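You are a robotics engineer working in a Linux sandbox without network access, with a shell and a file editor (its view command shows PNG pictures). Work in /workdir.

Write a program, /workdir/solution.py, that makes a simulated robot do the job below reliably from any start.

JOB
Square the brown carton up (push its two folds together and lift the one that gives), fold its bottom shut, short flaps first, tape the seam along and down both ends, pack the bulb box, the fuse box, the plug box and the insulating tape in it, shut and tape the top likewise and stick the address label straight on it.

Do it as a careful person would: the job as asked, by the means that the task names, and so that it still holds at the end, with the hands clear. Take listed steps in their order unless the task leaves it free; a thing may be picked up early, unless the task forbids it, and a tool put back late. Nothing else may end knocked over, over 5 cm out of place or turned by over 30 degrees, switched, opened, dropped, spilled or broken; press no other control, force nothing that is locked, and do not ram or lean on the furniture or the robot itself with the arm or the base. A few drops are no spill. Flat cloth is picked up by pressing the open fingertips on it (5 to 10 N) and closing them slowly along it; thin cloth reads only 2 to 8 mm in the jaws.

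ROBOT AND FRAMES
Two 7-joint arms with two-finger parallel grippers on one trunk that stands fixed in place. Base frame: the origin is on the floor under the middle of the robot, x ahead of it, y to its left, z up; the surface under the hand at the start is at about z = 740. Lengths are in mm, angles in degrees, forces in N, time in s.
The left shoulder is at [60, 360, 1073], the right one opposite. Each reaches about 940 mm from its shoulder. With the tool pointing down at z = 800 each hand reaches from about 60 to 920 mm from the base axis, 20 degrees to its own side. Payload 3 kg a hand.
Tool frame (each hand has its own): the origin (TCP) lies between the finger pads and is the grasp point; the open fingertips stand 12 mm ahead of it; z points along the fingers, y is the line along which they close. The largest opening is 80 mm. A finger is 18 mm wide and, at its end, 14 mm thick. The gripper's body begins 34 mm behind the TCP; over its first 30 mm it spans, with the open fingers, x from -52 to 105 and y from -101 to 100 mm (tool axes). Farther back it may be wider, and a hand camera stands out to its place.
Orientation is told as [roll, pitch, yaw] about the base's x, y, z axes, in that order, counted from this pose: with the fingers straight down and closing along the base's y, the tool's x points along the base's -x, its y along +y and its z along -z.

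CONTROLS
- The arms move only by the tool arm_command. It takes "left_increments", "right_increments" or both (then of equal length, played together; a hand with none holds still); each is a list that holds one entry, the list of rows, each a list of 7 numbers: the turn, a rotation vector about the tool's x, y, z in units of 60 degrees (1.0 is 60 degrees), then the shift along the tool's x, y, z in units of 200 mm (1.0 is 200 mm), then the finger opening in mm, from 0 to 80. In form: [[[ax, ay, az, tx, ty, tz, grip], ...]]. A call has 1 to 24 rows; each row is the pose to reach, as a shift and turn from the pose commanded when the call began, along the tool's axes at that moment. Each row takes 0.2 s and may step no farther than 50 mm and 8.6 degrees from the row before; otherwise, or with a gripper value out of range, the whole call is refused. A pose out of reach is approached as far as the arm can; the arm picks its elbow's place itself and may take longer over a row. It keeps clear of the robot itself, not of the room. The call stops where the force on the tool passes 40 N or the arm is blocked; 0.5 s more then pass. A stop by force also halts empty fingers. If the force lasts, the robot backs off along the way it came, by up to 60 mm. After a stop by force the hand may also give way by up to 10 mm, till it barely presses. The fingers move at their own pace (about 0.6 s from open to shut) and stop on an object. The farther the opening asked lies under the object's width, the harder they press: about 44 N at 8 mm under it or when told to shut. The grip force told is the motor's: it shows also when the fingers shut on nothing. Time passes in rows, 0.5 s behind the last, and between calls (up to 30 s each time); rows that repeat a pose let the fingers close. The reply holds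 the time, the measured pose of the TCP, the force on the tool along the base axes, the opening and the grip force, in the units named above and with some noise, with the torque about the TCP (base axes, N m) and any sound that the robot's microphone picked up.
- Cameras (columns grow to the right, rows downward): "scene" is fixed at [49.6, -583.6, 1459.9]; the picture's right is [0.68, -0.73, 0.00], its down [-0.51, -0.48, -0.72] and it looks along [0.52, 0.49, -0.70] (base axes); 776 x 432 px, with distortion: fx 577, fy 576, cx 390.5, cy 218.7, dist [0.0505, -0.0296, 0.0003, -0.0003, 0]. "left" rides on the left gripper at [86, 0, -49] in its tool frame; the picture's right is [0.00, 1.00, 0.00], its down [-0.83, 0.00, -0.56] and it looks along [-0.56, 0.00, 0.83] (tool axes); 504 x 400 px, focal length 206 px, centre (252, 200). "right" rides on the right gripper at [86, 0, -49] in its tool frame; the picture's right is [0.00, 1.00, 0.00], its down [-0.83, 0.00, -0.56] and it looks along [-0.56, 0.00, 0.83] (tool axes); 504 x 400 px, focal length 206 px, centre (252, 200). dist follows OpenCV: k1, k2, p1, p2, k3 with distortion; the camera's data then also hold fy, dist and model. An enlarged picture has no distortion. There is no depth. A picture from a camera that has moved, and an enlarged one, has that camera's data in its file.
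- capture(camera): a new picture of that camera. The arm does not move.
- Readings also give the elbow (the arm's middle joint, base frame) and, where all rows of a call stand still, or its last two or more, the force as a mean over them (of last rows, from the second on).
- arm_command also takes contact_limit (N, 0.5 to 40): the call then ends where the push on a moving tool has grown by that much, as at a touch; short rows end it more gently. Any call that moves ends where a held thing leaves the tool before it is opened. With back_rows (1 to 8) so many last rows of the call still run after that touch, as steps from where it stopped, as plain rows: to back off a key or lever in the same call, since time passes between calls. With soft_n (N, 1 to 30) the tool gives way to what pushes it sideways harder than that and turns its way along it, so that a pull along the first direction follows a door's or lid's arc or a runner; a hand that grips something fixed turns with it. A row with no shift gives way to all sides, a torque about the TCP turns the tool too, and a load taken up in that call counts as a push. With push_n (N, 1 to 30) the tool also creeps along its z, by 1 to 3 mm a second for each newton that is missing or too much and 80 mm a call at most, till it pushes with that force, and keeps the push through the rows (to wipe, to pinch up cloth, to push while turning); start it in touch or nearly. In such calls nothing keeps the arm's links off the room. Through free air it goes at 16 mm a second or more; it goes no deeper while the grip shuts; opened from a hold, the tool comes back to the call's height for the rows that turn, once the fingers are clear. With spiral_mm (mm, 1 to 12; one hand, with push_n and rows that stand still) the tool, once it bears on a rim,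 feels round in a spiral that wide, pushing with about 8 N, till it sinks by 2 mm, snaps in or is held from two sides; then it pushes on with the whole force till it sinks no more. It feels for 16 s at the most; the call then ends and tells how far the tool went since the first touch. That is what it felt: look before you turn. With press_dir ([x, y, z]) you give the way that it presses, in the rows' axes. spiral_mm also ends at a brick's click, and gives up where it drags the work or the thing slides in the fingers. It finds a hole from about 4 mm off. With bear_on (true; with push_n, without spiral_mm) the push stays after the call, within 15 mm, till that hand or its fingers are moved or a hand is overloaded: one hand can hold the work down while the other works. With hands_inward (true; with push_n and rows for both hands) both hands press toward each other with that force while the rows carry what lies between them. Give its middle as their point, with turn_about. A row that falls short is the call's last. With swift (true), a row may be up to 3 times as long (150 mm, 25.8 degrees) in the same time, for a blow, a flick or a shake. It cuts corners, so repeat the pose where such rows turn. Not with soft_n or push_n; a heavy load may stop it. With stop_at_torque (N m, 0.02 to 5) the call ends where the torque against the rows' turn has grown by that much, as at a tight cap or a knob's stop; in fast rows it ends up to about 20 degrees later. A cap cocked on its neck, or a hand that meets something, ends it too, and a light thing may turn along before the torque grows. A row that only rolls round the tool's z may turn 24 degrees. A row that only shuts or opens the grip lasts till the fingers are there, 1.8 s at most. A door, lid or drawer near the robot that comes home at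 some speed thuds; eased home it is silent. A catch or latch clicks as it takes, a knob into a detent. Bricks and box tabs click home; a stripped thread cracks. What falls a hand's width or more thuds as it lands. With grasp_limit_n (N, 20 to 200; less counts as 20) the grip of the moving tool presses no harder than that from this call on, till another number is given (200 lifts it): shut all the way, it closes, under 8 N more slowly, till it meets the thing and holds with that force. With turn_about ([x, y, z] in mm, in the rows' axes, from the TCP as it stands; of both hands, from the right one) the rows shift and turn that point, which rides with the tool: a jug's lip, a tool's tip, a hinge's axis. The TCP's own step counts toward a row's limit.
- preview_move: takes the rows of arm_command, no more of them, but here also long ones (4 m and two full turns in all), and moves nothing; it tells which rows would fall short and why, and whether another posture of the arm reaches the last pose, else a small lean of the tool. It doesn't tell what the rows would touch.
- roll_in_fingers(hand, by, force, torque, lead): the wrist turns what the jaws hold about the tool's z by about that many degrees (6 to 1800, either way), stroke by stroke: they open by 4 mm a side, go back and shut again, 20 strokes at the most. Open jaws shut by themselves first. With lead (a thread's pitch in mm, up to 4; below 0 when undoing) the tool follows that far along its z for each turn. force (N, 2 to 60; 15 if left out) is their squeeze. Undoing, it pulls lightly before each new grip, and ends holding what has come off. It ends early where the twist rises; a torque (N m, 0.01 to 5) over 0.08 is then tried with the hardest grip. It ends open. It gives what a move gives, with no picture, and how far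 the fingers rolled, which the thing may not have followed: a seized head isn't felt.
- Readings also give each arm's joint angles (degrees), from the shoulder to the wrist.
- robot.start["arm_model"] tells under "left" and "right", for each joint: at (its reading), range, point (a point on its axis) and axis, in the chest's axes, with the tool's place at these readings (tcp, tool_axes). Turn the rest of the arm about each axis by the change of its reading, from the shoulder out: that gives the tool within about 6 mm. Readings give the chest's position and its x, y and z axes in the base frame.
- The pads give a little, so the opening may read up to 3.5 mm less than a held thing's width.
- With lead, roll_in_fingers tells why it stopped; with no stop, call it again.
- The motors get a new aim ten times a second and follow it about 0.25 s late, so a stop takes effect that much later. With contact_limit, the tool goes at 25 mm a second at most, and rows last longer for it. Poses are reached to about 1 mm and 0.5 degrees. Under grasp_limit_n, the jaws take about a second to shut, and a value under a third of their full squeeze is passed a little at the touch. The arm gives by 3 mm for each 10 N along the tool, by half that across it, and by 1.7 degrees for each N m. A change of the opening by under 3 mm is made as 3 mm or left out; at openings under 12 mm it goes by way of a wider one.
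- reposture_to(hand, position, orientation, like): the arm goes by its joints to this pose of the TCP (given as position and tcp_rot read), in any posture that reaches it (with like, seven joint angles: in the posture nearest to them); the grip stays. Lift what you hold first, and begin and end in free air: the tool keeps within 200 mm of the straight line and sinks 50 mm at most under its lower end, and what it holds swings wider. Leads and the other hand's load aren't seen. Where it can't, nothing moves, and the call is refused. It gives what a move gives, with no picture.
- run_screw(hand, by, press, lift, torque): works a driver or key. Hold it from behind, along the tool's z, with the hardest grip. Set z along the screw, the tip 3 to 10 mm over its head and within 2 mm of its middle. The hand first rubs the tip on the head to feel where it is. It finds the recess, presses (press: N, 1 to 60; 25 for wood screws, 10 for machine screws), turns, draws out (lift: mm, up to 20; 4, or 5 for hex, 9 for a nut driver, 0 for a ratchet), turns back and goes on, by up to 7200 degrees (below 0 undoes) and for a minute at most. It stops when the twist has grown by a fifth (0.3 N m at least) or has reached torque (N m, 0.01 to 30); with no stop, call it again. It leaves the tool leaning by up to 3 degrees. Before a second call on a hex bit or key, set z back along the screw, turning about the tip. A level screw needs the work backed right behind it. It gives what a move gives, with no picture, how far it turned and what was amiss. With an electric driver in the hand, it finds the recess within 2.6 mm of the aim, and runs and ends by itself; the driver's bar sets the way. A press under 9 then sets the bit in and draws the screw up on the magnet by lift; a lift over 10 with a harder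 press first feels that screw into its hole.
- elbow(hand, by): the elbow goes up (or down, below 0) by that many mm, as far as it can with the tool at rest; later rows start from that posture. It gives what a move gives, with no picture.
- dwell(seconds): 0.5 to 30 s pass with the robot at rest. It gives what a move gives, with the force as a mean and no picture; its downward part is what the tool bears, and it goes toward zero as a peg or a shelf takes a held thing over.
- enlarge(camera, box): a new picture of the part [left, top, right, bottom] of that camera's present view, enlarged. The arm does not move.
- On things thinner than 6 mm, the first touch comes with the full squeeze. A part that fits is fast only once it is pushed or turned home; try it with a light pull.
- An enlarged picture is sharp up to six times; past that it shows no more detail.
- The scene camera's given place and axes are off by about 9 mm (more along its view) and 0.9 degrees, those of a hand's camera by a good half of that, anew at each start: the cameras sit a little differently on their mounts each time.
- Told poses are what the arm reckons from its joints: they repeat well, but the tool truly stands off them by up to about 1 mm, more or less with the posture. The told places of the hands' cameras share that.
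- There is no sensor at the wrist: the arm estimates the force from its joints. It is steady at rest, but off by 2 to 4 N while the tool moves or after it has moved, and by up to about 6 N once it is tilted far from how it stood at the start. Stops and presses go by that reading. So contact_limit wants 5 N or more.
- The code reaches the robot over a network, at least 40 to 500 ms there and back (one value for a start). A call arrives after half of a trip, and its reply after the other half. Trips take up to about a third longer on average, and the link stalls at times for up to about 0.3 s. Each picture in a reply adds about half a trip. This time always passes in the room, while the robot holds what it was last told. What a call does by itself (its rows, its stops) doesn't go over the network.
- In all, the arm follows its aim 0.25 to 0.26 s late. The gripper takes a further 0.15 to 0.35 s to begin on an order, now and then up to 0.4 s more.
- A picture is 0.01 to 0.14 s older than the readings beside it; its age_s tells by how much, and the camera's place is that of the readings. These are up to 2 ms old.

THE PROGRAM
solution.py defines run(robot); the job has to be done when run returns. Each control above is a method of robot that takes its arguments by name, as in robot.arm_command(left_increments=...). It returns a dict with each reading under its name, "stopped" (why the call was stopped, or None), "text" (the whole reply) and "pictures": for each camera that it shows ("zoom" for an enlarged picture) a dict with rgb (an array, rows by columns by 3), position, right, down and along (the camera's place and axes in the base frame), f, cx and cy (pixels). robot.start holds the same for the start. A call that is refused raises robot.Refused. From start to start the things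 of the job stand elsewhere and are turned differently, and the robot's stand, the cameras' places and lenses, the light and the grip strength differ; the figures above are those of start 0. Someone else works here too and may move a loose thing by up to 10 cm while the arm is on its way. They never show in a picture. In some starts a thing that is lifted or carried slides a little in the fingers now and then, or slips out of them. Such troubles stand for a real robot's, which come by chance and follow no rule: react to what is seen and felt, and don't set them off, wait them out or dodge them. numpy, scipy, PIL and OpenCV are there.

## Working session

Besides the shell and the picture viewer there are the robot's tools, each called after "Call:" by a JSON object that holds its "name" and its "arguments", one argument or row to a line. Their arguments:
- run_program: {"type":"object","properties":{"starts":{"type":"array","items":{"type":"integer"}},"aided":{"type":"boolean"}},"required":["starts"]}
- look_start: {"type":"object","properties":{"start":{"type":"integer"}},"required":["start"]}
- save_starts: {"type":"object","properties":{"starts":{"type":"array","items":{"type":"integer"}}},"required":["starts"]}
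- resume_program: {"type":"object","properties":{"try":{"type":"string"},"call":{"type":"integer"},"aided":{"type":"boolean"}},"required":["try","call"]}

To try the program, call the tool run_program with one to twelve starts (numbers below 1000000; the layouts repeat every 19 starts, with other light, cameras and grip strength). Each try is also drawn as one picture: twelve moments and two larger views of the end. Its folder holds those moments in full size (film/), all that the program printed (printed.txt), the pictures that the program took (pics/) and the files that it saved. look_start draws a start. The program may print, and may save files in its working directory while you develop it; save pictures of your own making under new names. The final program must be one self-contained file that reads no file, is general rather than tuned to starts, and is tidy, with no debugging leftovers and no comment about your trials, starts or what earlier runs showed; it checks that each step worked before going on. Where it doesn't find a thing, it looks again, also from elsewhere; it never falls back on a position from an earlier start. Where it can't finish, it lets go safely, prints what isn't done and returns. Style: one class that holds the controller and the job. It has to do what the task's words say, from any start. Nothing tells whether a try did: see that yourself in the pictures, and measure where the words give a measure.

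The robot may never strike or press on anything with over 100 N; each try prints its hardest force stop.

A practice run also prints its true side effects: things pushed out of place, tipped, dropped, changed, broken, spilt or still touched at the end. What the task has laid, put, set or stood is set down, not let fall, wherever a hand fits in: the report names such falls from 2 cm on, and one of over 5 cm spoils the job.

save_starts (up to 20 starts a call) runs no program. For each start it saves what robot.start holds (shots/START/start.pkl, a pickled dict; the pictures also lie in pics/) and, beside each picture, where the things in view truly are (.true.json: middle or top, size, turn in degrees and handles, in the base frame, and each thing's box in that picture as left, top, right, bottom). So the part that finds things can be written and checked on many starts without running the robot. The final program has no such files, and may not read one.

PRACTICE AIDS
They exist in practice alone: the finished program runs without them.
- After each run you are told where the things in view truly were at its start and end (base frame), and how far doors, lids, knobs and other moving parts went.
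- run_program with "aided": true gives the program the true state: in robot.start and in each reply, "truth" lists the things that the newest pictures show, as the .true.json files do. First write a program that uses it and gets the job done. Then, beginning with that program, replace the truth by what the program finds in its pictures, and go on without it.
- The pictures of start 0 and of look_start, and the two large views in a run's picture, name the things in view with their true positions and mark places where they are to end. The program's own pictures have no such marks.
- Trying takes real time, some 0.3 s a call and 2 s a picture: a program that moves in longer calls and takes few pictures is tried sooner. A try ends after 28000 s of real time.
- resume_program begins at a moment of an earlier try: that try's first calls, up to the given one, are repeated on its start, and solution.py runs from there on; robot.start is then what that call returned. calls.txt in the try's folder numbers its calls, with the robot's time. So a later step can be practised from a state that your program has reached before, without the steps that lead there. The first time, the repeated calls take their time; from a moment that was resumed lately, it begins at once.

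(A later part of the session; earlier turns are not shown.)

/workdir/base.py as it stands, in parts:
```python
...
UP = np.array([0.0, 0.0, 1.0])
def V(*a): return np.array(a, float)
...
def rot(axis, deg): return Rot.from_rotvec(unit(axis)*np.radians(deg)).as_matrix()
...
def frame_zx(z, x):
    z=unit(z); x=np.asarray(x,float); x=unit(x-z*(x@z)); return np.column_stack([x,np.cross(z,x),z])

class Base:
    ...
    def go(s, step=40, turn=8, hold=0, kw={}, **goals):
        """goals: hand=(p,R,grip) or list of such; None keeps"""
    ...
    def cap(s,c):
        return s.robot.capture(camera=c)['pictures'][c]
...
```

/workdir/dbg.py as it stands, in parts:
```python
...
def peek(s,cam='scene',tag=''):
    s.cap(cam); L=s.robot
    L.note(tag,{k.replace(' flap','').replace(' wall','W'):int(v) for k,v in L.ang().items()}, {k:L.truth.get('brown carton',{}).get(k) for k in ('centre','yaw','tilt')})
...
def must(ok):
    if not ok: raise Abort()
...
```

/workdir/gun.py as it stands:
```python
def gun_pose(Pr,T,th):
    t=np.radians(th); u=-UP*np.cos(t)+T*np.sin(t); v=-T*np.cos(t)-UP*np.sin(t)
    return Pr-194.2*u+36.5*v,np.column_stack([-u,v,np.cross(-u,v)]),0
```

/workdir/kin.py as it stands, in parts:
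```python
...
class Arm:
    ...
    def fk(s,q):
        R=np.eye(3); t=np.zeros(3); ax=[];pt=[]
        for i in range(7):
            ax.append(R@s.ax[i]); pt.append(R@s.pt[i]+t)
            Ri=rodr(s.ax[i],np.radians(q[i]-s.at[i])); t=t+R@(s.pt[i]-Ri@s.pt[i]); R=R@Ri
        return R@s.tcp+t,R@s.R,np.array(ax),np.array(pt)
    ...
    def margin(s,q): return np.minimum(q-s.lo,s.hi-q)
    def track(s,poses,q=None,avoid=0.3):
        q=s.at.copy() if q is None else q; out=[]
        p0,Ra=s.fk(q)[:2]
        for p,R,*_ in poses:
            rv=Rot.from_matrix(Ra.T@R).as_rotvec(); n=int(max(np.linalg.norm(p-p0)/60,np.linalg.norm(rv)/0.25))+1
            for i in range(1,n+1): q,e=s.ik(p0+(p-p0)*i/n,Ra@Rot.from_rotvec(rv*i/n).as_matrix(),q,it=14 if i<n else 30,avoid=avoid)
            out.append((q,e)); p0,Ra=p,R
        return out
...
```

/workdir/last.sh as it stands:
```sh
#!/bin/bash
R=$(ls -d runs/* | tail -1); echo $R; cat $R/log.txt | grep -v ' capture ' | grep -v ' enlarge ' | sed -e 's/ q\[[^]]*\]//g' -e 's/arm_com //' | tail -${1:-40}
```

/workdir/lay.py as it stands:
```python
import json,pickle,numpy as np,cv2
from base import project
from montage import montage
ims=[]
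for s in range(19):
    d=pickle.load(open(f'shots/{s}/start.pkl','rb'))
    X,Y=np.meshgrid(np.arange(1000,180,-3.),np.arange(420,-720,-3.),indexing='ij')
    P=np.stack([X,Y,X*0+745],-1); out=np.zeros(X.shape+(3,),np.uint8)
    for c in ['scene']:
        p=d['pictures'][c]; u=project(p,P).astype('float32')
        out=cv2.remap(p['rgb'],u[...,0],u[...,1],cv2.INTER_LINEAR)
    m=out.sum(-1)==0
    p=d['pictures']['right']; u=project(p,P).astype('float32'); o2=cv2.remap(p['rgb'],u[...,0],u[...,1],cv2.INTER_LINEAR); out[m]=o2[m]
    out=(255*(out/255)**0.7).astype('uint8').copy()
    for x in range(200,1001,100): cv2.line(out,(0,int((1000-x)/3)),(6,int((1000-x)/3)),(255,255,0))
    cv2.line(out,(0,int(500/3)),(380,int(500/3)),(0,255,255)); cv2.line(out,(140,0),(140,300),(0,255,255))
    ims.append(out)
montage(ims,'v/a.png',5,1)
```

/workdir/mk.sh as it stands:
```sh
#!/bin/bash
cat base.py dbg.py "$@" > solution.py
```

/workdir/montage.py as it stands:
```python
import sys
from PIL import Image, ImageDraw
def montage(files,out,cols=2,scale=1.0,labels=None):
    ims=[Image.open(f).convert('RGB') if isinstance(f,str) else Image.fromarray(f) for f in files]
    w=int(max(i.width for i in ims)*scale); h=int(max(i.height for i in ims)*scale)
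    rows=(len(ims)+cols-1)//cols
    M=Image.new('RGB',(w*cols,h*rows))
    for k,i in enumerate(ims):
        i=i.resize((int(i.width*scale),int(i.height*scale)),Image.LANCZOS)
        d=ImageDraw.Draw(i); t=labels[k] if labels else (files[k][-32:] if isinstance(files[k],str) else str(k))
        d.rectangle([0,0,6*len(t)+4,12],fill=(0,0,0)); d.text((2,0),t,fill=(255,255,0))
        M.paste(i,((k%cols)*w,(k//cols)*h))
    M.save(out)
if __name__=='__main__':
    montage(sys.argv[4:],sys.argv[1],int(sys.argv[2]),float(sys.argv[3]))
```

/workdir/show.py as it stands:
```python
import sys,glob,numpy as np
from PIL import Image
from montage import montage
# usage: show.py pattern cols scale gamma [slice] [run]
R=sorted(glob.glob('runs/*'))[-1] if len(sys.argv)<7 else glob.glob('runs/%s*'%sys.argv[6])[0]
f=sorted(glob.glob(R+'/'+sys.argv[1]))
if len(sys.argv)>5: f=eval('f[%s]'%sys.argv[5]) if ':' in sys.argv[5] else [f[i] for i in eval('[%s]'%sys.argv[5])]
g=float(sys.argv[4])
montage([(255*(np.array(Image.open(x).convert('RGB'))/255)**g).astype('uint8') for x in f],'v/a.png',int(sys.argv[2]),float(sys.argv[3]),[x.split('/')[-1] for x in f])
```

Call:
{"name": "resume_program", "arguments": {
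  "try": "runs/015_start15",
  "call": 22,
  "aided": true
}}

```text
start 15: the program ran to its end; ended at 80 s after 20 calls; force stops 0; side effects: parcel left is still touched; parcel left top is still touched; tape gun is still touched; picture: runs/018_start15/film.png
truly, at the start (base frame, mm): brown carton middle [427.0, -180.0, 742.0], turned -83.0 degrees; bulb box middle [330.0, 7.0, 760.0], turned -36.0 degrees; brown carton inside top [383.0, -186.0, 818.0], turned -83.0 degrees; fuse box middle [395.0, 105.0, 752.0], turned -99.0 degrees; plug box middle [560.0, 116.0, 760.0], turned -168.0 degrees; insulating tape middle [430.0, 17.0, 749.0], turned 88.0 degrees; address label middle [575.0, -6.0, 815.0], turned -111.0 degrees; label feeder middle [599.0, -15.0, 777.0], turned -111.0 degrees; brown carton back top flap middle [533.0, -319.0, 751.0], turned to 0.0 degrees (shut 90.0, open 0.0); brown carton back wall middle [445.0, -329.0, 751.0], turned to 178.0 degrees (shut 90.0, open 0.0); box file middle [813.0, 65.0, 890.0], turned -88.0 degrees; brown carton right top flap middle [533.0, -354.0, 744.0], turned to -0.0 degrees (shut 90.0, open 0.0); brown carton right wall middle [449.0, -364.0, 744.0], turned to 2.0 degrees (shut 90.0, open 0.0); brown carton back bottom flap middle [356.0, -340.0, 751.0], turned to 0.0 degrees (shut 90.0, open 0.0); brown carton right bottom flap middle [364.0, -374.0, 744.0], turned to -0.0 degrees (shut 90.0, open 0.0); brown carton front top flap middle [515.0, -170.0, 742.0], turned to 0.0 degrees (shut 90.0, open 0.0)
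truly, at the end (base frame, mm): bulb box middle [330.0, 7.0, 760.0], turned -36.0 degrees; brown carton inside top [383.0, -186.0, 818.0], turned -83.0 degrees; brown carton front top flap middle [516.0, -171.0, 742.0], turned to -0.0 degrees (shut 90.0, open 0.0); brown carton left top flap middle [508.0, -136.0, 748.0], turned to 0.4 degrees (shut 90.0, open 0.0); brown carton left wall middle [423.0, -146.0, 748.0], turned to 2.0 degrees (shut 90.0, open 0.0); red tape gun middle [562.0, -331.0, 868.0], turned -179.0 degrees; brown carton left bottom flap middle [339.0, -156.0, 748.0], turned to 0.0 degrees (shut 90.0, open 0.0); brown carton front bottom flap middle [339.0, -191.0, 742.0], turned to 0.0 degrees (shut 90.0, open 0.0); brown carton back top flap middle [533.0, -319.0, 751.0], turned to 0.5 degrees (shut 90.0, open 0.0); brown carton back wall middle [445.0, -330.0, 751.0], turned to 178.0 degrees (shut 90.0, open 0.0); brown carton right top flap middle [533.0, -355.0, 744.0], turned to -0.1 degrees (shut 90.0, open 0.0); label feeder middle [599.0, -15.0, 777.0], turned -111.0 degrees; brown carton right wall middle [449.0, -365.0, 744.0], turned to 2.0 degrees (shut 90.0, open 0.0); brown carton back bottom flap middle [357.0, -340.0, 751.0], turned to 0.0 degrees (shut 90.0, open 0.0); brown carton right bottom flap middle [364.0, -374.0, 744.0], turned to -0.0 degrees (shut 90.0, open 0.0); carton leaflet middle [809.0, -280.0, 873.0], turned -92.0 degrees
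truly, parts that move: brown carton back top flap turns from 90 (shut) to 0 (open) degrees: 0 at the start, 0 to 0.5 on the way, 0.5 at the end; brown carton back wall turns from 90 (shut) to 0 (open) degrees: 178 at the start, 178 to 178 on the way, 178 at the end; brown carton right top flap turns from 90 (shut) to 0 (open) degrees: -0 at the start, -0.1 to -0 on the way, -0.1 at the end; brown carton right wall turns from 90 (shut) to 0 (open) degrees: 2 at the start, 2 to 2 on the way, 2 at the end; brown carton back bottom flap turns from 90 (shut) to 0 (open) degrees: 0 at the start, 0 to 0 on the way, 0 at the end; brown carton right bottom flap turns from 90 (shut) to 0 (open) degrees: -0 at the start, -0 to -0 on the way, -0 at the end; brown carton front top flap turns from 90 (shut) to 0 (open) degrees: 0 at the start, 0 to 0 on the way, -0 at the end; brown carton left wall turns from 90 (shut) to 0 (open) degrees: 2 at the start, 2 to 2 on the way, 2 at the end
```

```bash
cd /workdir && ./last.sh 40 | cut -c1-200; python3 show.py 'pics/*zoom.png' 3 0.8 0.7
```

```text
runs/018_start15
1 t48.4   |l [478.3 -169.4 798.7] [0.0 -29.8 -90.4] F[0.2 2.0 0.3] T[-0.08 -0.07 -0.07] w80.1 g0 |r [450.0 -330.4 1080.3] [125.0 89.6 35.1] F[-3.0 -0.1 -5.3] T[0.07 0.24 -0.4] w22.1 g33
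2 t50.5   |l [478.1 -169.3 765.5] [0.1 -29.9 -90.5] F[-2.7 4.5 13.9] T[0.1 -0.08 0.06] w80.1 g0
3 t51.9   |r [547.2 -329.6 984.9] [128.7 89.5 38.8] F[-1.9 -0.3 -4.0] T[-0.2 0.22 -0.28] w22.1 g33
4 t55.1   |r [548.2 -329.7 961.1] [167.2 89.8 77.3] F[0.5 0.2 14.7] T[-0.2 0.53 -0.17] w22.1 g33
6 t57.1   |r [538.7 -329.5 961.4] [126.0 89.5 36.1] F[0.0 -0.7 13.7] T[0.0 0.49 -0.29] w22.1 g33
7 t59.5   |r [518.4 -329.7 961.7] [135.1 89.6 45.2] F[0.8 0.6 15.5] T[-0.02 0.46 -0.22] w22.1 g33
8 t62.6   |r [488.7 -329.4 961.8] [121.2 89.4 31.3] F[2.7 1.0 17.6] T[-0.16 0.4 -0.02] w22.1 g33
10 t65.0   |r [476.9 -330.0 975.0] [108.9 89.7 19.0] F[-1.3 0.7 -5.4] T[0.03 0.21 -0.35] w22.1 g33
12 t67.0   |r [647.0 -329.3 933.8] [-90.2 57.4 179.8] F[-2.0 0.3 -6.4] T[0.16 0.03 -0.28] w22.1 g33
13 t70.3   |r [647.5 -329.5 906.5] [-90.3 55.5 179.8] F[0.4 0.1 4.5] T[-0.18 1.08 -0.05] w22.1 g33
15 t72.3   |r [637.2 -329.6 906.7] [-90.2 55.7 179.9] F[-0.9 0.3 3.1] T[-0.04 0.93 -0.35] w22.1 g33
16 t74.7   |r [617.2 -329.3 906.5] [-90.3 55.6 179.8] F[0.1 0.0 3.3] T[-0.09 0.91 -0.18] w22.1 g33
17 t77.8   |r [587.4 -329.9 906.5] [-90.4 55.6 179.7] F[-1.7 0.0 2.0] T[0.13 1.03 -0.33] w22.1 g33
19 t80.2   |r [577.2 -330.1 924.2] [-90.1 57.3 180.0] F[-1.6 0.0 -5.7] T[0.05 -0.02 -0.34] w22.1 g34
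```

View /workdir/v/a.png

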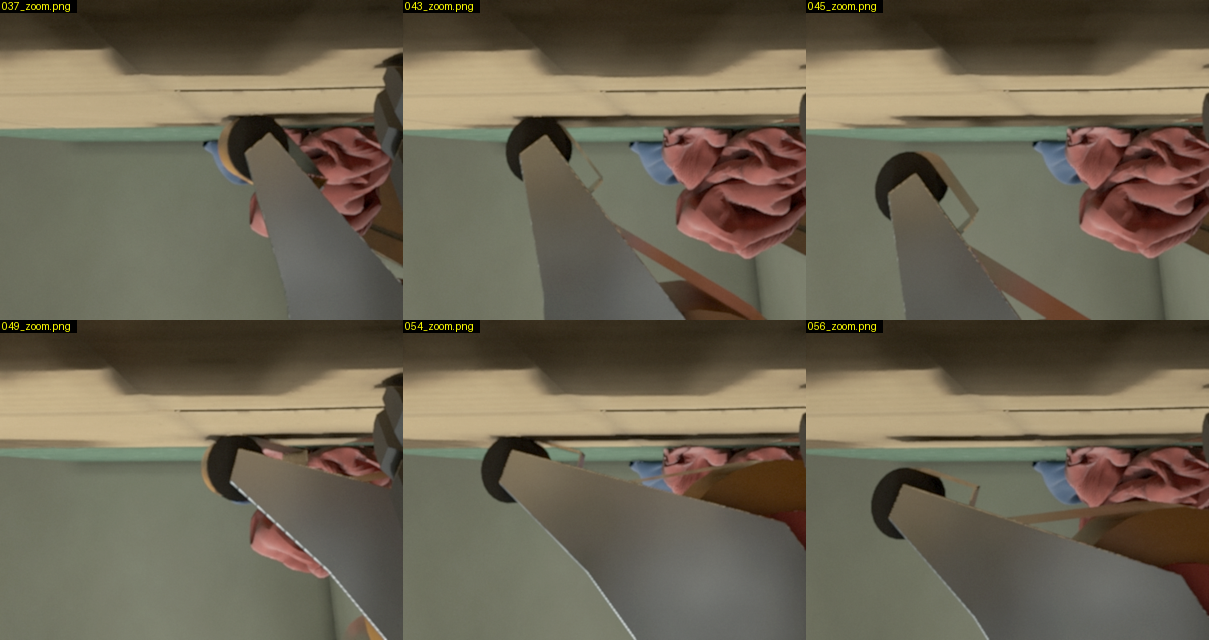

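View /workdir/runs/018_start15/film.png

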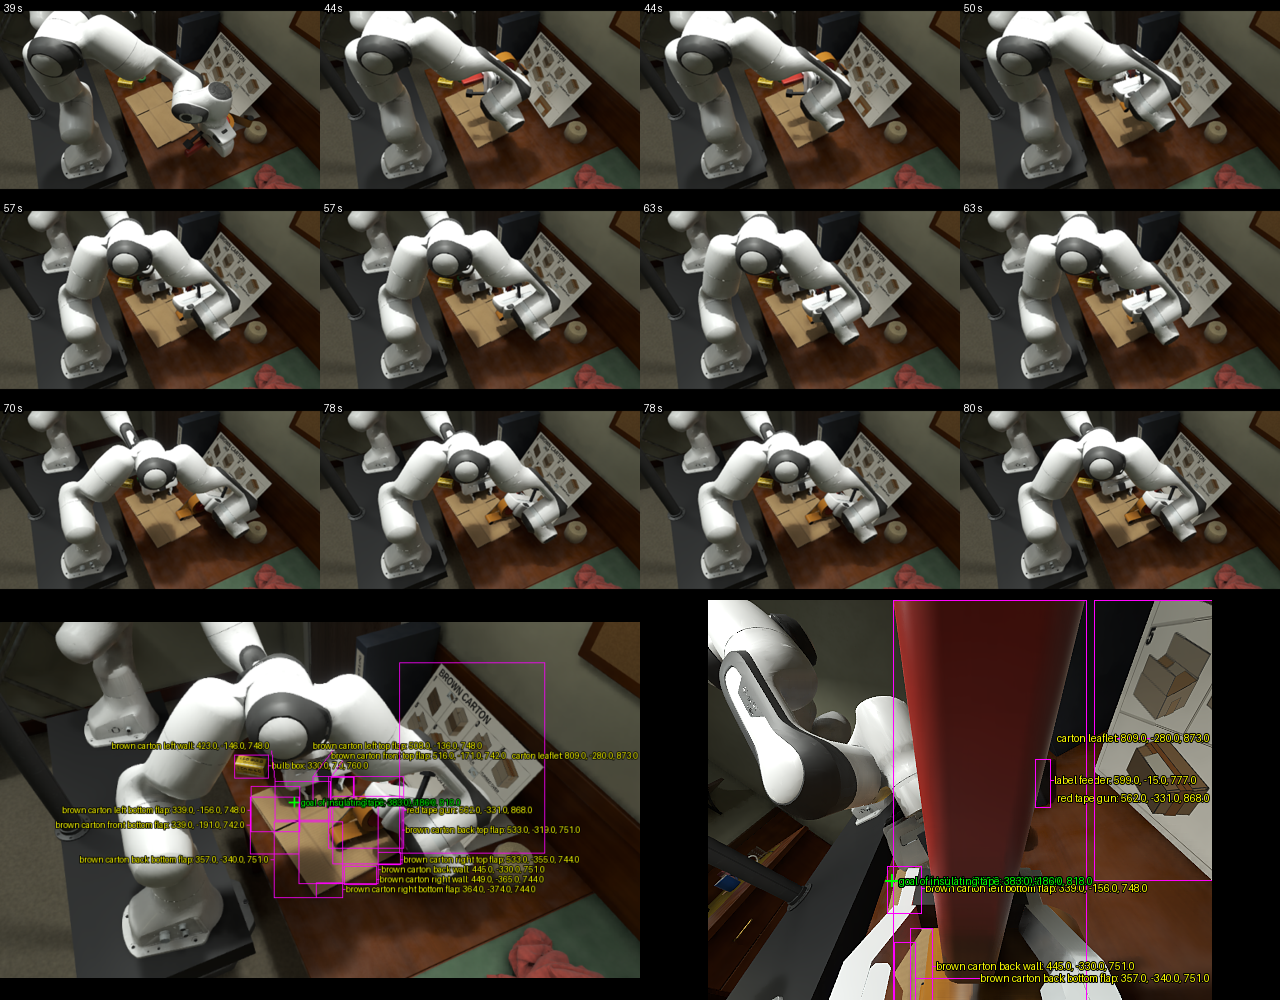

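```bash
cd /workdir
cat > world.py <<'E'
import json,glob,numpy as np
def things(s):
    T={}
    for f in sorted(glob.glob(f'shots/{s}/pics/*.true.json')):
        for t in json.load(open(f))['things']: T[t['name']]=t
    return T
if __name__=='__main__':
    names=set()
    for s in range(19):
        T=things(s); names|={n for n in T if not n.startswith('brown')}
        g=lambda n:(f"{T[n]['centre'][0]:.0f},{T[n]['centre'][1]:.0f},{T[n]['yaw']:.0f}" if n in T else '-').ljust(14)
        print(str(s).ljust(2),*[g(n) for n in('brown carton','red tape gun','label feeder','carton leaflet','bulb box','fuse box','plug box','insulating tape')])
    print(names)
    for s in range(19):
        T=things(s)
        for n in list(names):
            if n in T: print({k:v for k,v in T[n].items() if k!='box'}); names.discard(n)
E
python3 world.py; python3 lay.py
```

```text
0  550,-158,-116  -              618,137,-101   -              347,17,-76     394,146,150    441,56,168     579,14,107    
1  483,-180,-90   -              634,75,-90     -              356,-7,-16     368,104,-15    505,132,32     505,-36,-77   
2  506,-113,-53   494,-457,16    -              -              366,139,-1     394,218,35     495,236,6      486,127,-88   
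3  533,-130,-90   -              -              -              385,41,112     397,190,-20    570,162,89     552,32,-89    
4  484,-167,-72   611,-485,3     691,131,-87    -              563,40,-148    430,95,-23     518,166,86     663,-24,-44   
5  -              569,-509,-3    702,56,-92     870,-244,-87   429,35,-114    455,156,-109   531,182,94     567,45,-177   
6  387,-90,-94    503,-487,8     570,199,-80    786,-145,-94   397,98,47      360,204,7      449,198,91     556,58,-54    
7  -              451,-428,19    600,206,-83    757,-188,-94   327,94,59      331,236,39     452,228,-172   424,134,46    
8  521,-150,-77   -              -              -              446,64,-59     413,178,-68    539,159,160    549,32,-160   
9  461,-103,-90   -              597,207,-86    793,-189,-83   444,76,78      318,143,-169   469,197,178    554,91,-35    
10 612,-171,-101  607,-581,10    -              -              487,34,12      443,124,-75    573,118,-128   587,5,146     
11 573,-191,-86   -              640,74,-85     -              369,-106,-29   417,44,91      513,85,-19     502,-21,-123  
12 424,-189,-104  -              601,79,-79     -              297,30,-114    392,141,32     387,53,161     622,-60,-52   
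13 621,-154,-91   653,-494,14    764,103,-82    -              577,95,3       505,190,-87    640,180,-59    575,22,-105   
14 -              -              584,225,-90    -              343,160,-4     312,276,-47    444,294,-137   453,160,90    
15 427,-180,-83   -              599,-15,-111   -              330,7,-36      395,105,-99    560,116,-168   430,17,88     
16 476,-148,-96   -              634,75,-90     -              393,10,-4      368,87,-72     477,128,150    503,10,90     
17 433,-130,-90   -              584,125,-90    -              299,27,84      293,169,81     434,36,38      594,-35,126   
18 406,-115,-95   464,-468,9     599,121,-84    800,-195,-85   368,110,101    310,211,-88    416,237,-5     454,72,72     
{'label feeder', 'insulating tape', 'box file', 'address label', 'plug box', 'bulb box', 'red tape gun', 'twine spool', 'carton leaflet', 'fuse box'}
{'name': 'label feeder', 'centre': [618.0, 137.0, 777.0], 'size': [120.0, 118.0, 75.0], 'yaw': -101.0, 'tilt': 0, 'foot_top_z': [740.0, 815.0]}
{'name': 'insulating tape', 'centre': [579.0, 14.0, 749.0], 'size': [54.0, 53.0, 19.0], 'yaw': 107.0, 'tilt': 0, 'foot_top_z': [740.0, 759.0]}
{'name': 'address label', 'centre': [592.0, 142.0, 815.0], 'size': [76.0, 114.0, 0.0], 'yaw': -101.0, 'tilt': 0, 'foot_top_z': [814.0, 816.0]}
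{'name': 'plug box', 'centre': [441.0, 56.0, 760.0], 'size': [60.0, 52.0, 40.0], 'yaw': 168.0, 'tilt': 0, 'foot_top_z': [740.0, 780.0]}
{'name': 'bulb box', 'centre': [347.0, 17.0, 760.0], 'size': [85.0, 40.0, 40.0], 'yaw': -76.0, 'tilt': 0, 'foot_top_z': [740.0, 780.0]}
{'name': 'fuse box', 'centre': [394.0, 146.0, 752.0], 'size': [66.0, 42.0, 24.0], 'yaw': 150.0, 'tilt': 0, 'foot_top_z': [740.0, 764.0]}
{'name': 'red tape gun', 'centre': [494.0, -457.0, 769.0], 'size': [307.0, 125.0, 58.0], 'yaw': 16.0, 'tilt': 0, 'foot_top_z': [740.0, 798.0], 'handles': [[409.0, -499.0, 769.0]]}
{'name': 'box file', 'centre': [913.0, 115.0, 890.0], 'size': [60.0, 240.0, 300.0], 'yaw': -88.0, 'tilt': 0, 'foot_top_z': [740.0, 1040.0]}
{'name': 'carton leaflet', 'centre': [870.0, -244.0, 873.0], 'size': [420.0, 193.0, 265.0], 'yaw': -87.0, 'tilt': 0, 'foot_top_z': [740.0, 1005.0]}
{'name': 'twine spool', 'centre': [788.0, -475.0, 779.0], 'size': [92.0, 92.0, 78.0], 'yaw': 90.0, 'tilt': 0, 'foot_top_z': [740.0, 818.0]}
```

View /workdir/v/a.png

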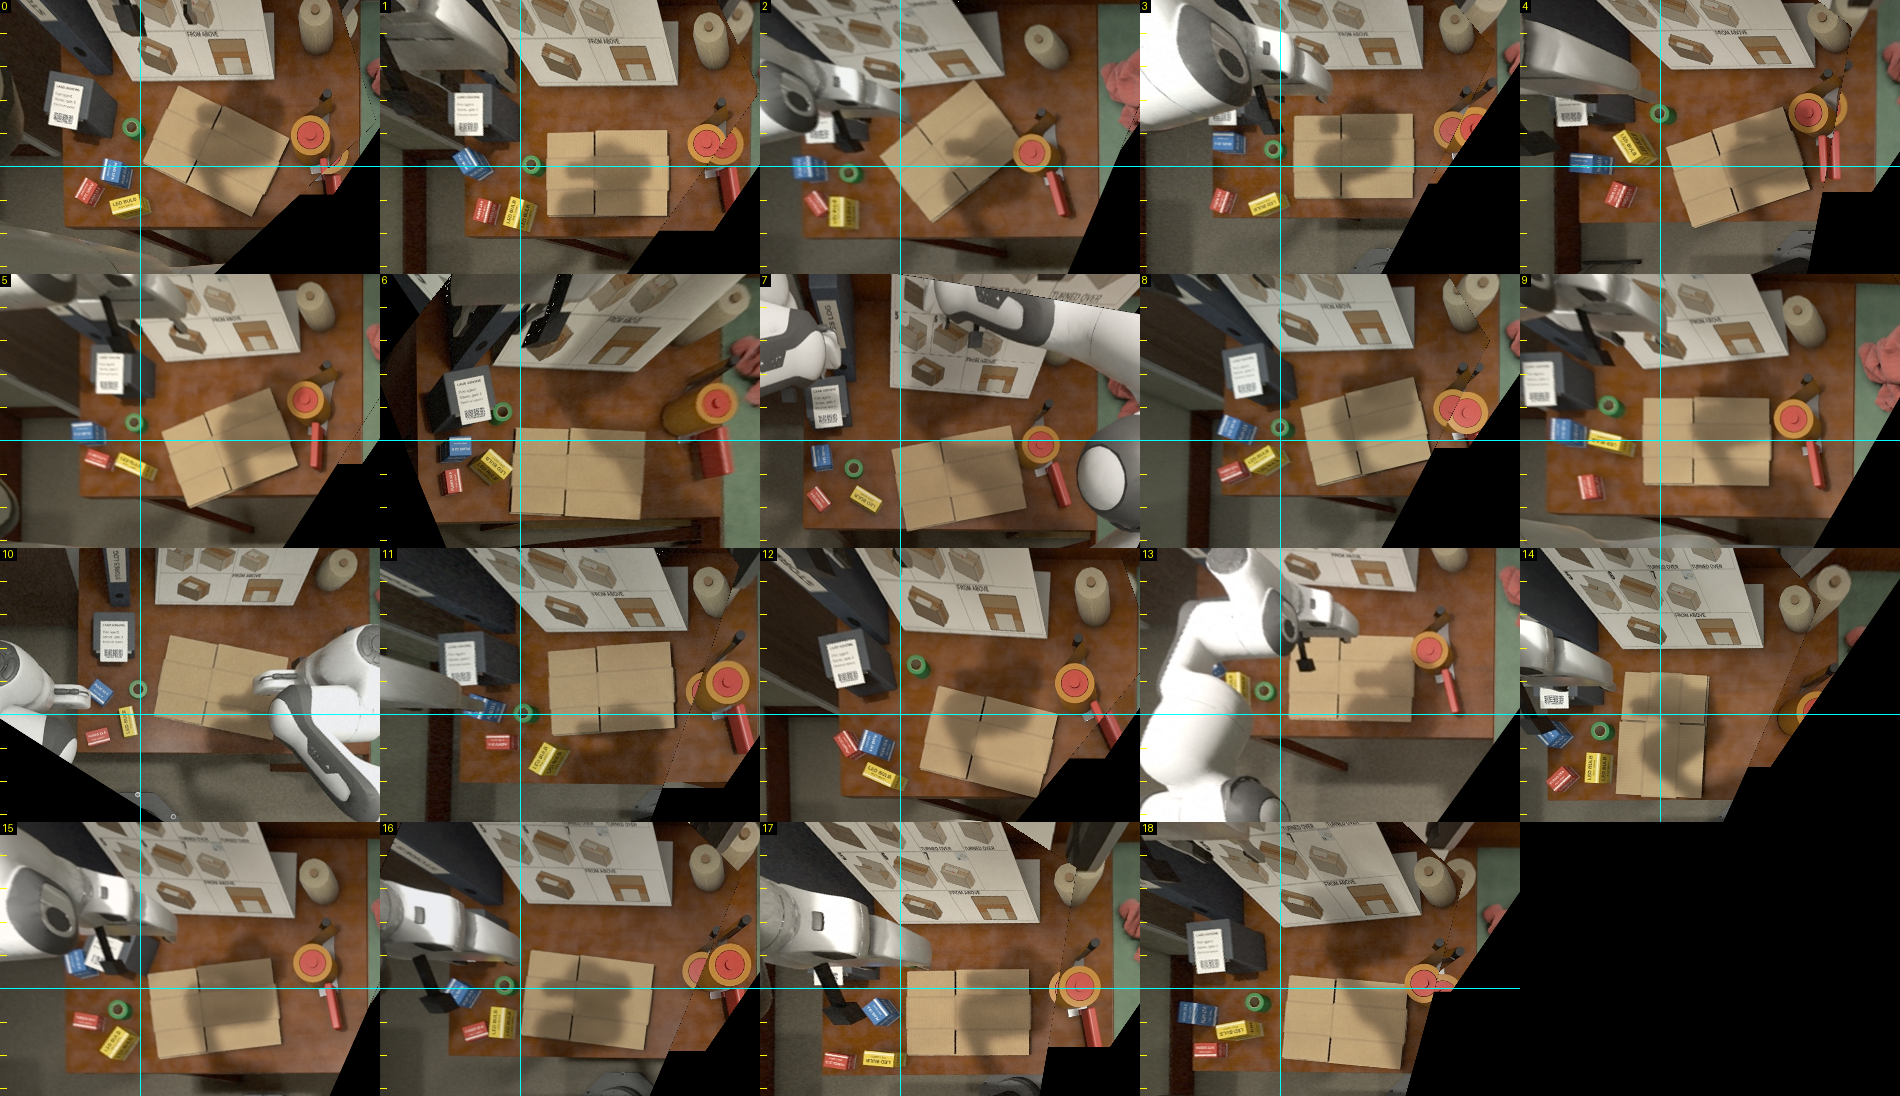

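```bash
cd /workdir && cat >> kin.py <<'E'
from world import things
def hand_spheres(g):
    S=[]
    for k in(-1,1):
        S+=[(0,k*(g/2+6),3,10),(0,k*(g/2+16),-24,12),(0,k*92,-46,15),(0,k*70,-130,26)]
    S+=[(0,y,z,22) for y in(-82,-41,0,41,82) for z in(-55,-82)]
    S+=[(-42,0,-62,24),(92,0,-65,22),(55,0,-82,10),(0,0,-130,48),(0,0,-185,52),(0,0,-240,52)]
    return np.array(S,float)
def boxdist(P,b):
    c,half,R=b; d=np.abs((P-c)@R)-half
    return np.linalg.norm(np.maximum(d,0),axis=-1)+np.minimum(d.max(-1),0)
def obstacles(T):
    O={'table':(V(600,0,640),V(1000,1000,100),np.eye(3))}
    for n,t in T.items():
        if n.startswith(('brown','address')) or 'size' not in t: continue
        R=rot(UP,t['yaw']); c=V(*t['centre'])
        if n=='red tape gun':
            O['roll']=(c+R@V(35,7,0),V(50,50,29),R); O['handle']=(c+R@V(-94,-18,0),V(62,12,16),R); O['nose']=(c+R@V(120,-40,0),V(34,24,29),R)
        elif n=='carton leaflet':
            Rt=R@rot([1,0,0],-28); O['leaflet']=(c+R@V(0,-22,0),V(210,4,150),Rt)
        else: O[n]=(c,V(*t['size'])/2,R)
    return O
def clearance(h,p,R,g,q,O):
    S=hand_spheres(g); P=p+S[:,:3]@R.T; r=S[:,3]
    if q is not None:
        pt=ARM[h].fk(q)[3]; P=np.vstack([P,pt[5],pt[5]*.7+pt[3]*.3,pt[5]*.35+pt[3]*.65,pt[3]]); r=np.r_[r,70,60,60,70]
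    out=[]
    for n,b in O.items():
        d=boxdist(P,b)-r; out.append((round(d.min()),n,int(d.argmin())))
    return sorted(out)[:2]
def arm_spheres(h,q,g=60):
    p,R,ax,pt=ARM[h].fk(q); S=hand_spheres(g); P=[p+S[:,:3]@R.T]; r=[S[:,3]]
    t=np.linspace(0,1,6)[:,None]
    P+=[pt[5]*t+pt[3]*(1-t),pt[0]*t+pt[2]*(1-t),pt[0]-UP*333*t]; r+=[np.full(6,62),np.full(6,70),np.full(6,75)]
    return np.vstack(P),np.concatenate(r)
def armgap(ql,qr):
    a,ra=arm_spheres('left',ql); b,rb=arm_spheres('right',qr)
    return (np.linalg.norm(a[:,None]-b[None],axis=-1)-ra[:,None]-rb[None]).min()
def check(seqs,O,q0={},tags=None):
    res={h:ARM[h].track(P,q0.get(h),avoid=0.5) for h,P in seqs.items()}
    for i in range(len(next(iter(seqs.values())))):
        line=f'{tags[i] if tags else i}: '
        for h in seqs:
            q,e=res[h][i]; p,R,g=seqs[h][i]
            line+=f"{h[0]} q{q.round().astype(int)} e{e:.0f} m{ARM[h].margin(q).min():.0f} {clearance(h,p,R,g,q,O)} | "
        if len(seqs)==2: line+='gap %.0f'%armgap(res['left'][i][0],res['right'][i][0])
        print(line)
E
python3 - <<'E'
s=open('/workdir/kin.py').read()
a=s.index("if __name__"); b=s.index("from world")
open('/workdir/kin.py','w').write(s[:a]+s[b:])
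E
cat > k1.py <<'E'
from kin import *
def press_pose(C,ex,sg,half,beta,tilt,grip=50):
    n=-sg*ex; b=np.radians(beta)
    z=n*np.sin(b)-UP*np.cos(b); x=-n*np.cos(b)-UP*np.sin(b)
    R=rot(-ex,tilt)@frame_zx(z,x)
    return C+sg*ex*half-R@V(-9,0,12),R,grip
T=things(15); T['red tape gun']=dict(centre=[517,-577,769],yaw=11,size=[307,125,58]); T['carton leaflet']=dict(centre=[809,-280,873],yaw=-92,size=[420,193,265]); O=obstacles(T)
D=lambda a:V(np.cos(np.radians(a)),np.sin(np.radians(a)),0)
rows=[(V(432,-290,1000),-83,140,-10),(V(432,-290,830),-83,130,-10),(V(432,-290,830),-83,108,-10),(V(432,-290,920),-80,108,30),(V(440,-290,878),-75,108,80),(V(440,-290,878),-75,130,80)]
check({h:[press_pose(C,D(a),sg,half,43,t) for C,a,half,t in rows] for h,sg in(('left',-1),('right',1))},O)
E
python3 k1.py
```

```text
0: l q[  32    9   28  128   81    5 -107] e0 m38 [(188, 'bulb box', 19), (190, 'label feeder', 19)] | r q[  26  -16  -53  143   31   67 -143] e0 m31 [(170, 'roll', 19), (184, 'handle', 19)] | gap 261
1: l q[  58   30   -1  116  131   14 -157] e0 m33 [(34, 'bulb box', 19), (43, 'insulating tape', 19)] | r q[  26   23  -51  142   65   69 -176] e0 m32 [(13, 'roll', 19), (36, 'handle', 19)] | gap 254
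2: l q[  65   33   -6  113  128   14 -150] e0 m36 [(46, 'bulb box', 19), (54, 'insulating tape', 19)] | r q[  29   20  -50  144   66   66 -175] e0 m30 [(13, 'roll', 19), (55, 'handle', 19)] | gap 221
3: l q[ 48  22   2 118  81  41 -85] e0 m56 [(102, 'label feeder', 6), (114, 'bulb box', 19)] | r q[  32   23  -54  125   37   94 -131] e0 m49 [(92, 'roll', 19), (120, 'handle', 19)] | gap 221
4: l q[ 35  40   5 109  91  77 -65] e0 m59 [(9, 'label feeder', 7), (39, 'table', 6)] | r q[  14   54  -35   91   28  130 -105] e0 m45 [(23, 'roll', 3), (39, 'table', 2)] | gap 219
5: l q[ 34  38   5 113  90  78 -67] e0 m61 [(16, 'label feeder', 7), (39, 'table', 6)] | r q[   8   54  -30   88   25  130 -103] e0 m45 [(10, 'roll', 3), (39, 'table', 2)] | gap 255
```

```bash
cd /workdir && cat > pr.py <<'E'
D=lambda a:V(np.cos(np.radians(a)),np.sin(np.radians(a)),0)
def press_pose(C,ex,sg,half,beta,tilt,grip=50):
    n=-sg*ex; b=np.radians(beta)
    z=n*np.sin(b)-UP*np.cos(b); x=-n*np.cos(b)-UP*np.sin(b)
    R=rot(-ex,tilt)@frame_zx(z,x)
    return C+sg*ex*half-R@V(-9,0,12),R,grip
def press(s,rows,**k):
    must(s.go(**{h:[press_pose(C,D(a),sg,half,43,t) for C,a,half,t in rows] for h,sg in(('left',-1),('right',1))},**k))
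E
cat > e3.py <<'E'
def main(s,L):
    C=V(429,-320,835)
    press(s,[(C+UP*170,-83,140,-10)])
    press(s,[(C,-83,124,-10)],step=25)
    for h in (113,110,107,104):
        press(s,[(C,-83,h,-10)],step=3,hold=3)
    peek(s)
    press(s,[(C+UP*20,-83,104,-10)],step=10); peek(s)
    press(s,[(V(432,-290,925),-80,104,30)],step=20,turn=5); peek(s)
    press(s,[(V(440,-290,905),-75,104,80)],step=20,turn=5); peek(s)
    press(s,[(V(440,-290,884),-75,104,80)],step=5,hold=3); peek(s)
    press(s,[(V(440,-290,879),-75,104,80)],step=5,hold=3); peek(s)
    press(s,[(V(440,-290,879),-75,125,80)],step=5,hold=3); peek(s)
    press(s,[(V(440,-290,960),-75,150,60),(V(440,-290,1080),-75,160,0)]); peek(s); s.cap('left'); s.cap('right')
E
./mk.sh pr.py e3.py
```

```text
(no output)
```

Call:
{"name": "resume_program", "arguments": {
  "try": "runs/013_start15",
  "call": 22,
  "aided": true
}}

```text
start 15: the program ran to its end; ended at 105 s after 23 calls; force stops 0; side effects: none; picture: runs/019_start15/film.png
truly, at the start (base frame, mm): brown carton middle [427.0, -180.0, 742.0], turned -83.0 degrees; bulb box middle [330.0, 7.0, 760.0], turned -36.0 degrees; brown carton inside top [383.0, -186.0, 818.0], turned -83.0 degrees; fuse box middle [395.0, 105.0, 752.0], turned -99.0 degrees; plug box middle [560.0, 116.0, 760.0], turned -168.0 degrees; insulating tape middle [430.0, 17.0, 749.0], turned 88.0 degrees; address label middle [575.0, -6.0, 815.0], turned -111.0 degrees; label feeder middle [599.0, -15.0, 777.0], turned -111.0 degrees; brown carton back top flap middle [533.0, -319.0, 751.0], turned to 0.0 degrees (shut 90.0, open 0.0); brown carton back wall middle [445.0, -329.0, 751.0], turned to 178.0 degrees (shut 90.0, open 0.0); box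 file middle [813.0, 65.0, 890.0], turned -88.0 degrees; brown carton right top flap middle [533.0, -354.0, 744.0], turned to -0.0 degrees (shut 90.0, open 0.0); brown carton right wall middle [449.0, -364.0, 744.0], turned to 2.0 degrees (shut 90.0, open 0.0); brown carton back bottom flap middle [356.0, -340.0, 751.0], turned to 0.0 degrees (shut 90.0, open 0.0); brown carton right bottom flap middle [364.0, -374.0, 744.0], turned to -0.0 degrees (shut 90.0, open 0.0); brown carton front top flap middle [515.0, -170.0, 742.0], turned to 0.0 degrees (shut 90.0, open 0.0)
truly, at the end (base frame, mm): brown carton middle [427.0, -222.0, 742.0], turned -76.0 degrees; bulb box middle [330.0, 7.0, 760.0], turned -36.0 degrees; fuse box middle [395.0, 105.0, 752.0], turned -99.0 degrees; plug box middle [560.0, 116.0, 760.0], turned -168.0 degrees; insulating tape middle [430.0, 17.0, 749.0], turned 88.0 degrees; address label middle [575.0, -6.0, 815.0], turned -111.0 degrees; brown carton back wall middle [444.0, -292.0, 877.0], turned to 118.9 degrees (shut 90.0, open 0.0); brown carton left wall middle [409.0, -148.0, 810.0], turned to 61.1 degrees (shut 90.0, open 0.0); brown carton back top flap middle [530.0, -271.0, 876.0], turned to 0.7 degrees (shut 90.0, open 0.0); brown carton back bottom flap middle [357.0, -313.0, 877.0], turned to 0.1 degrees (shut 90.0, open 0.0); brown carton left bottom flap middle [326.0, -168.0, 810.0], turned to 0.1 degrees (shut 90.0, open 0.0); brown carton left top flap middle [492.0, -129.0, 810.0], turned to 1.5 degrees (shut 90.0, open 0.0); brown carton right wall middle [462.0, -365.0, 808.0], turned to 61.1 degrees (shut 90.0, open 0.0); brown carton right top flap middle [544.0, -346.0, 808.0], turned to -0.7 degrees (shut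 90.0, open 0.0); brown carton right bottom flap middle [379.0, -385.0, 808.0], turned to 0.5 degrees (shut 90.0, open 0.0); red tape gun middle [517.0, -577.0, 769.0], turned 11.0 degrees
truly, parts that move: brown carton back top flap turns from 90 (shut) to 0 (open) degrees: 0 at the start, 0 to 0.7 on the way, 0.7 at the end; brown carton back wall turns from 90 (shut) to 0 (open) degrees: 178 at the start, 99.7 to 178 on the way, 118.9 at the end; brown carton right top flap turns from 90 (shut) to 0 (open) degrees: -0 at the start, -0.7 to -0 on the way, -0.7 at the end; brown carton right wall turns from 90 (shut) to 0 (open) degrees: 2 at the start, 2 to 80.3 on the way, 61.1 at the end; brown carton back bottom flap turns from 90 (shut) to 0 (open) degrees: 0 at the start, 0 to 0.1 on the way, 0.1 at the end; brown carton right bottom flap turns from 90 (shut) to 0 (open) degrees: -0 at the start, -0 to 0.5 on the way, 0.5 at the end; brown carton front top flap turns from 90 (shut) to 0 (open) degrees: 0 at the start, 0 to 0 on the way, 0 at the end; brown carton left wall turns from 90 (shut) to 0 (open) degrees: 80.3 at the start, 51.3 to 80.3 on the way, 61.1 at the end
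```

```bash
cd /workdir && ./last.sh 40 | cut -c1-330
```

```text
runs/019_start15
1 t78.8   |l [410.1 -166.6 1006.9] [13.7 -42.2 -92.5] F[1.1 2.0 0.8] T[-0.01 0.01 0.0] w49.9 g0 |r [447.7 -473.4 1007.4] [-13.9 -42.2 106.3] F[0.2 0.2 1.2] T[-0.11 0.1 -0.02] w49.9 g0
2 t80.8   |l [411.6 -182.1 836.5] [13.7 -42.2 -92.6] F[1.6 1.5 1.3] T[0.11 0.01 -0.18] w49.9 g0 |r [446.2 -457.2 837.0] [-13.8 -42.2 106.3] F[-0.4 -0.8 -0.2] T[-0.11 0.23 -0.02] w49.9 g0
3 t82.8   |l [413.7 -192.5 836.9] [13.6 -42.1 -92.4] F[0.6 4.8 0.9] T[0.06 -0.08 -0.15] w49.9 g0 |r [444.7 -447.6 837.5] [-13.8 -42.1 106.2] F[-0.5 -4.5 -0.6] T[-0.05 -0.03 -0.05] w49.9 g0
4 t84.5   |l [413.6 -193.5 837.0] [13.5 -42.0 -92.4] F[0.2 9.2 1.7] T[0.09 -0.12 -0.18] w49.9 g0 |r [444.6 -446.9 838.3] [-13.8 -42.1 106.2] F[0.9 -8.5 -0.5] T[0.01 0.13 0.01] w49.9 g0
5 t86.1   |l [414.6 -193.7 836.8] [13.5 -41.9 -92.3] F[-0.8 15.4 3.0] T[0.09 -0.2 -0.08] w49.9 g0 |r [444.6 -446.9 838.4] [-13.8 -42.1 106.1] F[1.4 -14.7 -0.2] T[0.06 0.14 0.06] w49.9 g0
6 t87.7   |l [415.1 -193.9 836.7] [13.4 -41.8 -92.3] F[-2.6 23.6 4.9] T[0.13 -0.19 -0.08] w49.9 g0 |r [444.1 -447.2 839.4] [-13.8 -42.1 106.0] F[1.5 -23.3 0.1] T[0.16 0.12 0.08] w49.9 g0
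#  {'backW': 102, 'rightW': 77, 'right top': 0, 'right bottom': 0, 'back top': 0, 'back bottom': 0, 'leftW': 77, 'left top': 0, 'left bottom': 0, 'front bottom': 0} {'centre': [442.0, -303.0, 746.0], 'yaw': -81.0, 'tilt': 2}
8 t89.0   |l [414.5 -197.2 856.7] [13.4 -41.9 -92.4] F[-1.1 14.9 2.7] T[0.09 -0.1 -0.21] w49.9 g0 |r [443.9 -444.7 858.7] [-13.6 -42.2 105.9] F[2.2 -17.2 2.4] T[0.04 0.28 -0.09] w49.9 g0
#  {'backW': 108, 'rightW': 71, 'right top': 0, 'right bottom': 0, 'back top': 0, 'back bottom': 0, 'leftW': 71, 'left top': 0, 'left bottom': 0, 'front bottom': 0, 'front top': 0} {'centre': [442.0, -301.0, 756.0], 'yaw': -81.0, 'tilt': 8}
10 t91.6   |l [412.9 -172.7 926.6] [-38.0 -36.2 -55.3] F[0.2 1.4 -1.4] T[0.13 -0.1 -0.16] w50.2 g0 |r [454.6 -407.4 927.4] [38.4 -36.2 74.8] F[0.0 -2.3 0.1] T[-0.12 0.0 -0.12] w49.9 g0
#  {'backW': 117, 'rightW': 62, 'right top': 0, 'right bottom': 0, 'back top': 0, 'back bottom': 0, 'leftW': 62, 'left top': 0, 'left bottom': 0, 'front bottom': 0, 'front top': 0} {'centre': [432.0, -262.0, 790.0], 'yaw': -82.0, 'tilt': 18}
12 t94.7   |l [411.7 -171.8 905.5] [-82.5 -6.3 -32.6] F[-1.7 9.8 2.7] T[0.54 -0.1 -0.2] w49.7 g0 |r [474.8 -407.0 905.6] [82.1 -6.9 61.8] F[3.5 -9.6 0.3] T[-0.34 -0.24 -0.57] w50.4 g1
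#  {'backW': 127, 'rightW': 52, 'right top': 0, 'right bottom': 0, 'back top': 0, 'back bottom': 0, 'leftW': 52, 'left top': 0, 'left bottom': 0, 'front bottom': 0, 'front top': 0} {'centre': [427.0, -227.0, 758.0], 'yaw': -76.0, 'tilt': 8}
14 t97.1   |l [411.1 -173.5 893.0] [-80.5 -6.6 -31.9] F[-5.7 13.2 29.5] T[1.82 -0.89 0.46] w48.9 g0 |r [475.6 -411.6 885.1] [81.9 -6.7 60.8] F[4.5 -17.5 1.3] T[-0.33 -0.27 -0.95] w50.4 g2
#  {'backW': 128, 'rightW': 51, 'right top': 0, 'right bottom': 0, 'back top': 0, 'back bottom': 0, 'leftW': 51, 'left top': 3, 'left bottom': 0, 'front bottom': 0, 'front top': 0} {'centre': [427.0, -222.0, 750.0], 'yaw': -76.0, 'tilt': 4}
16 t98.8   |l [411.1 -172.7 889.6] [-79.9 -6.9 -31.8] F[-5.7 13.7 34.0] T[2.02 -1.18 0.6] w48.9 g0 |r [476.0 -412.1 880.0] [81.9 -6.6 60.5] F[5.5 -19.2 -0.5] T[-0.29 -0.18 -1.1] w50.4 g2
#  {'backW': 128, 'rightW': 51, 'right top': 0, 'right bottom': 0, 'back top': 0, 'back bottom': 0, 'leftW': 51, 'left top': 3, 'left bottom': 0, 'front bottom': 0, 'front top': 0} {'centre': [427.0, -222.0, 750.0], 'yaw': -76.0, 'tilt': 4}
18 t101.2   |l [406.7 -154.0 878.6] [-82.7 -6.8 -32.5] F[0.7 0.0 0.2] T[0.14 -0.28 -0.24] w49.9 g0 |r [478.8 -423.8 878.8] [82.6 -6.9 62.6] F[0.8 0.0 -0.6] T[-0.16 0.11 -0.16] w49.9 g0
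#  {'backW': 121, 'rightW': 58, 'right top': 0, 'right bottom': 0, 'back top': 0, 'back bottom': 0, 'leftW': 58, 'left top': 1, 'left bottom': 0, 'front bottom': 0, 'front top': 0} {'centre': [427.0, -222.0, 750.0], 'yaw': -76.0, 'tilt': 4}
20 t104.4   |l [394.4 -121.4 1082.1] [0.4 -42.9 -75.3] F[1.2 1.3 0.7] T[0.15 0.04 -0.02] w49.9 g0 |r [484.7 -458.8 1083.0] [-0.1 -43.1 105.1] F[-1.5 0.5 -0.1] T[-0.1 0.1 -0.15] w49.9 g0
#  {'backW': 118, 'rightW': 61, 'right top': 0, 'right bottom': 0, 'back top': 0, 'back bottom': 0, 'leftW': 61, 'left top': 1, 'left bottom': 0, 'front bottom': 0, 'front top': 0} {'centre': [427.0, -222.0, 750.0], 'yaw': -76.0, 'tilt': 4}
```

```bash
cd /workdir
cat > e3.py <<'E'
def main(s,L):
    C=V(427,-297,835); H=110.5
    press(s,[(C+UP*170,-85,140,-10)])
    press(s,[(C,-85,124,-10)],step=25)
    for h in (114,112,H):
        press(s,[(C,-85,h,-10)],step=3,hold=3)
    peek(s)
    press(s,[(C+UP*20,-85,H,-10)],step=10); peek(s)
    press(s,[(V(432,-290,925),-80,H,30)],step=20,turn=5); peek(s)
    press(s,[(V(440,-290,905),-75,H,80)],step=20,turn=5); peek(s)
    press(s,[(V(440,-290,884),-75,H,80)],step=5,hold=3); peek(s)
    press(s,[(V(440,-290,879),-75,H,80)],step=5,hold=3); peek(s)
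    press(s,[(V(440,-290,879),-75,125,80)],step=5,hold=3); peek(s)
    press(s,[(V(440,-290,960),-75,150,60),(V(440,-290,1080),-75,160,0)]); peek(s); s.cap('left'); s.cap('right')
E
./mk.sh pr.py e3.py; tail -1 runs/014*/calls.txt
```

```text
42 97.7 s capture
```

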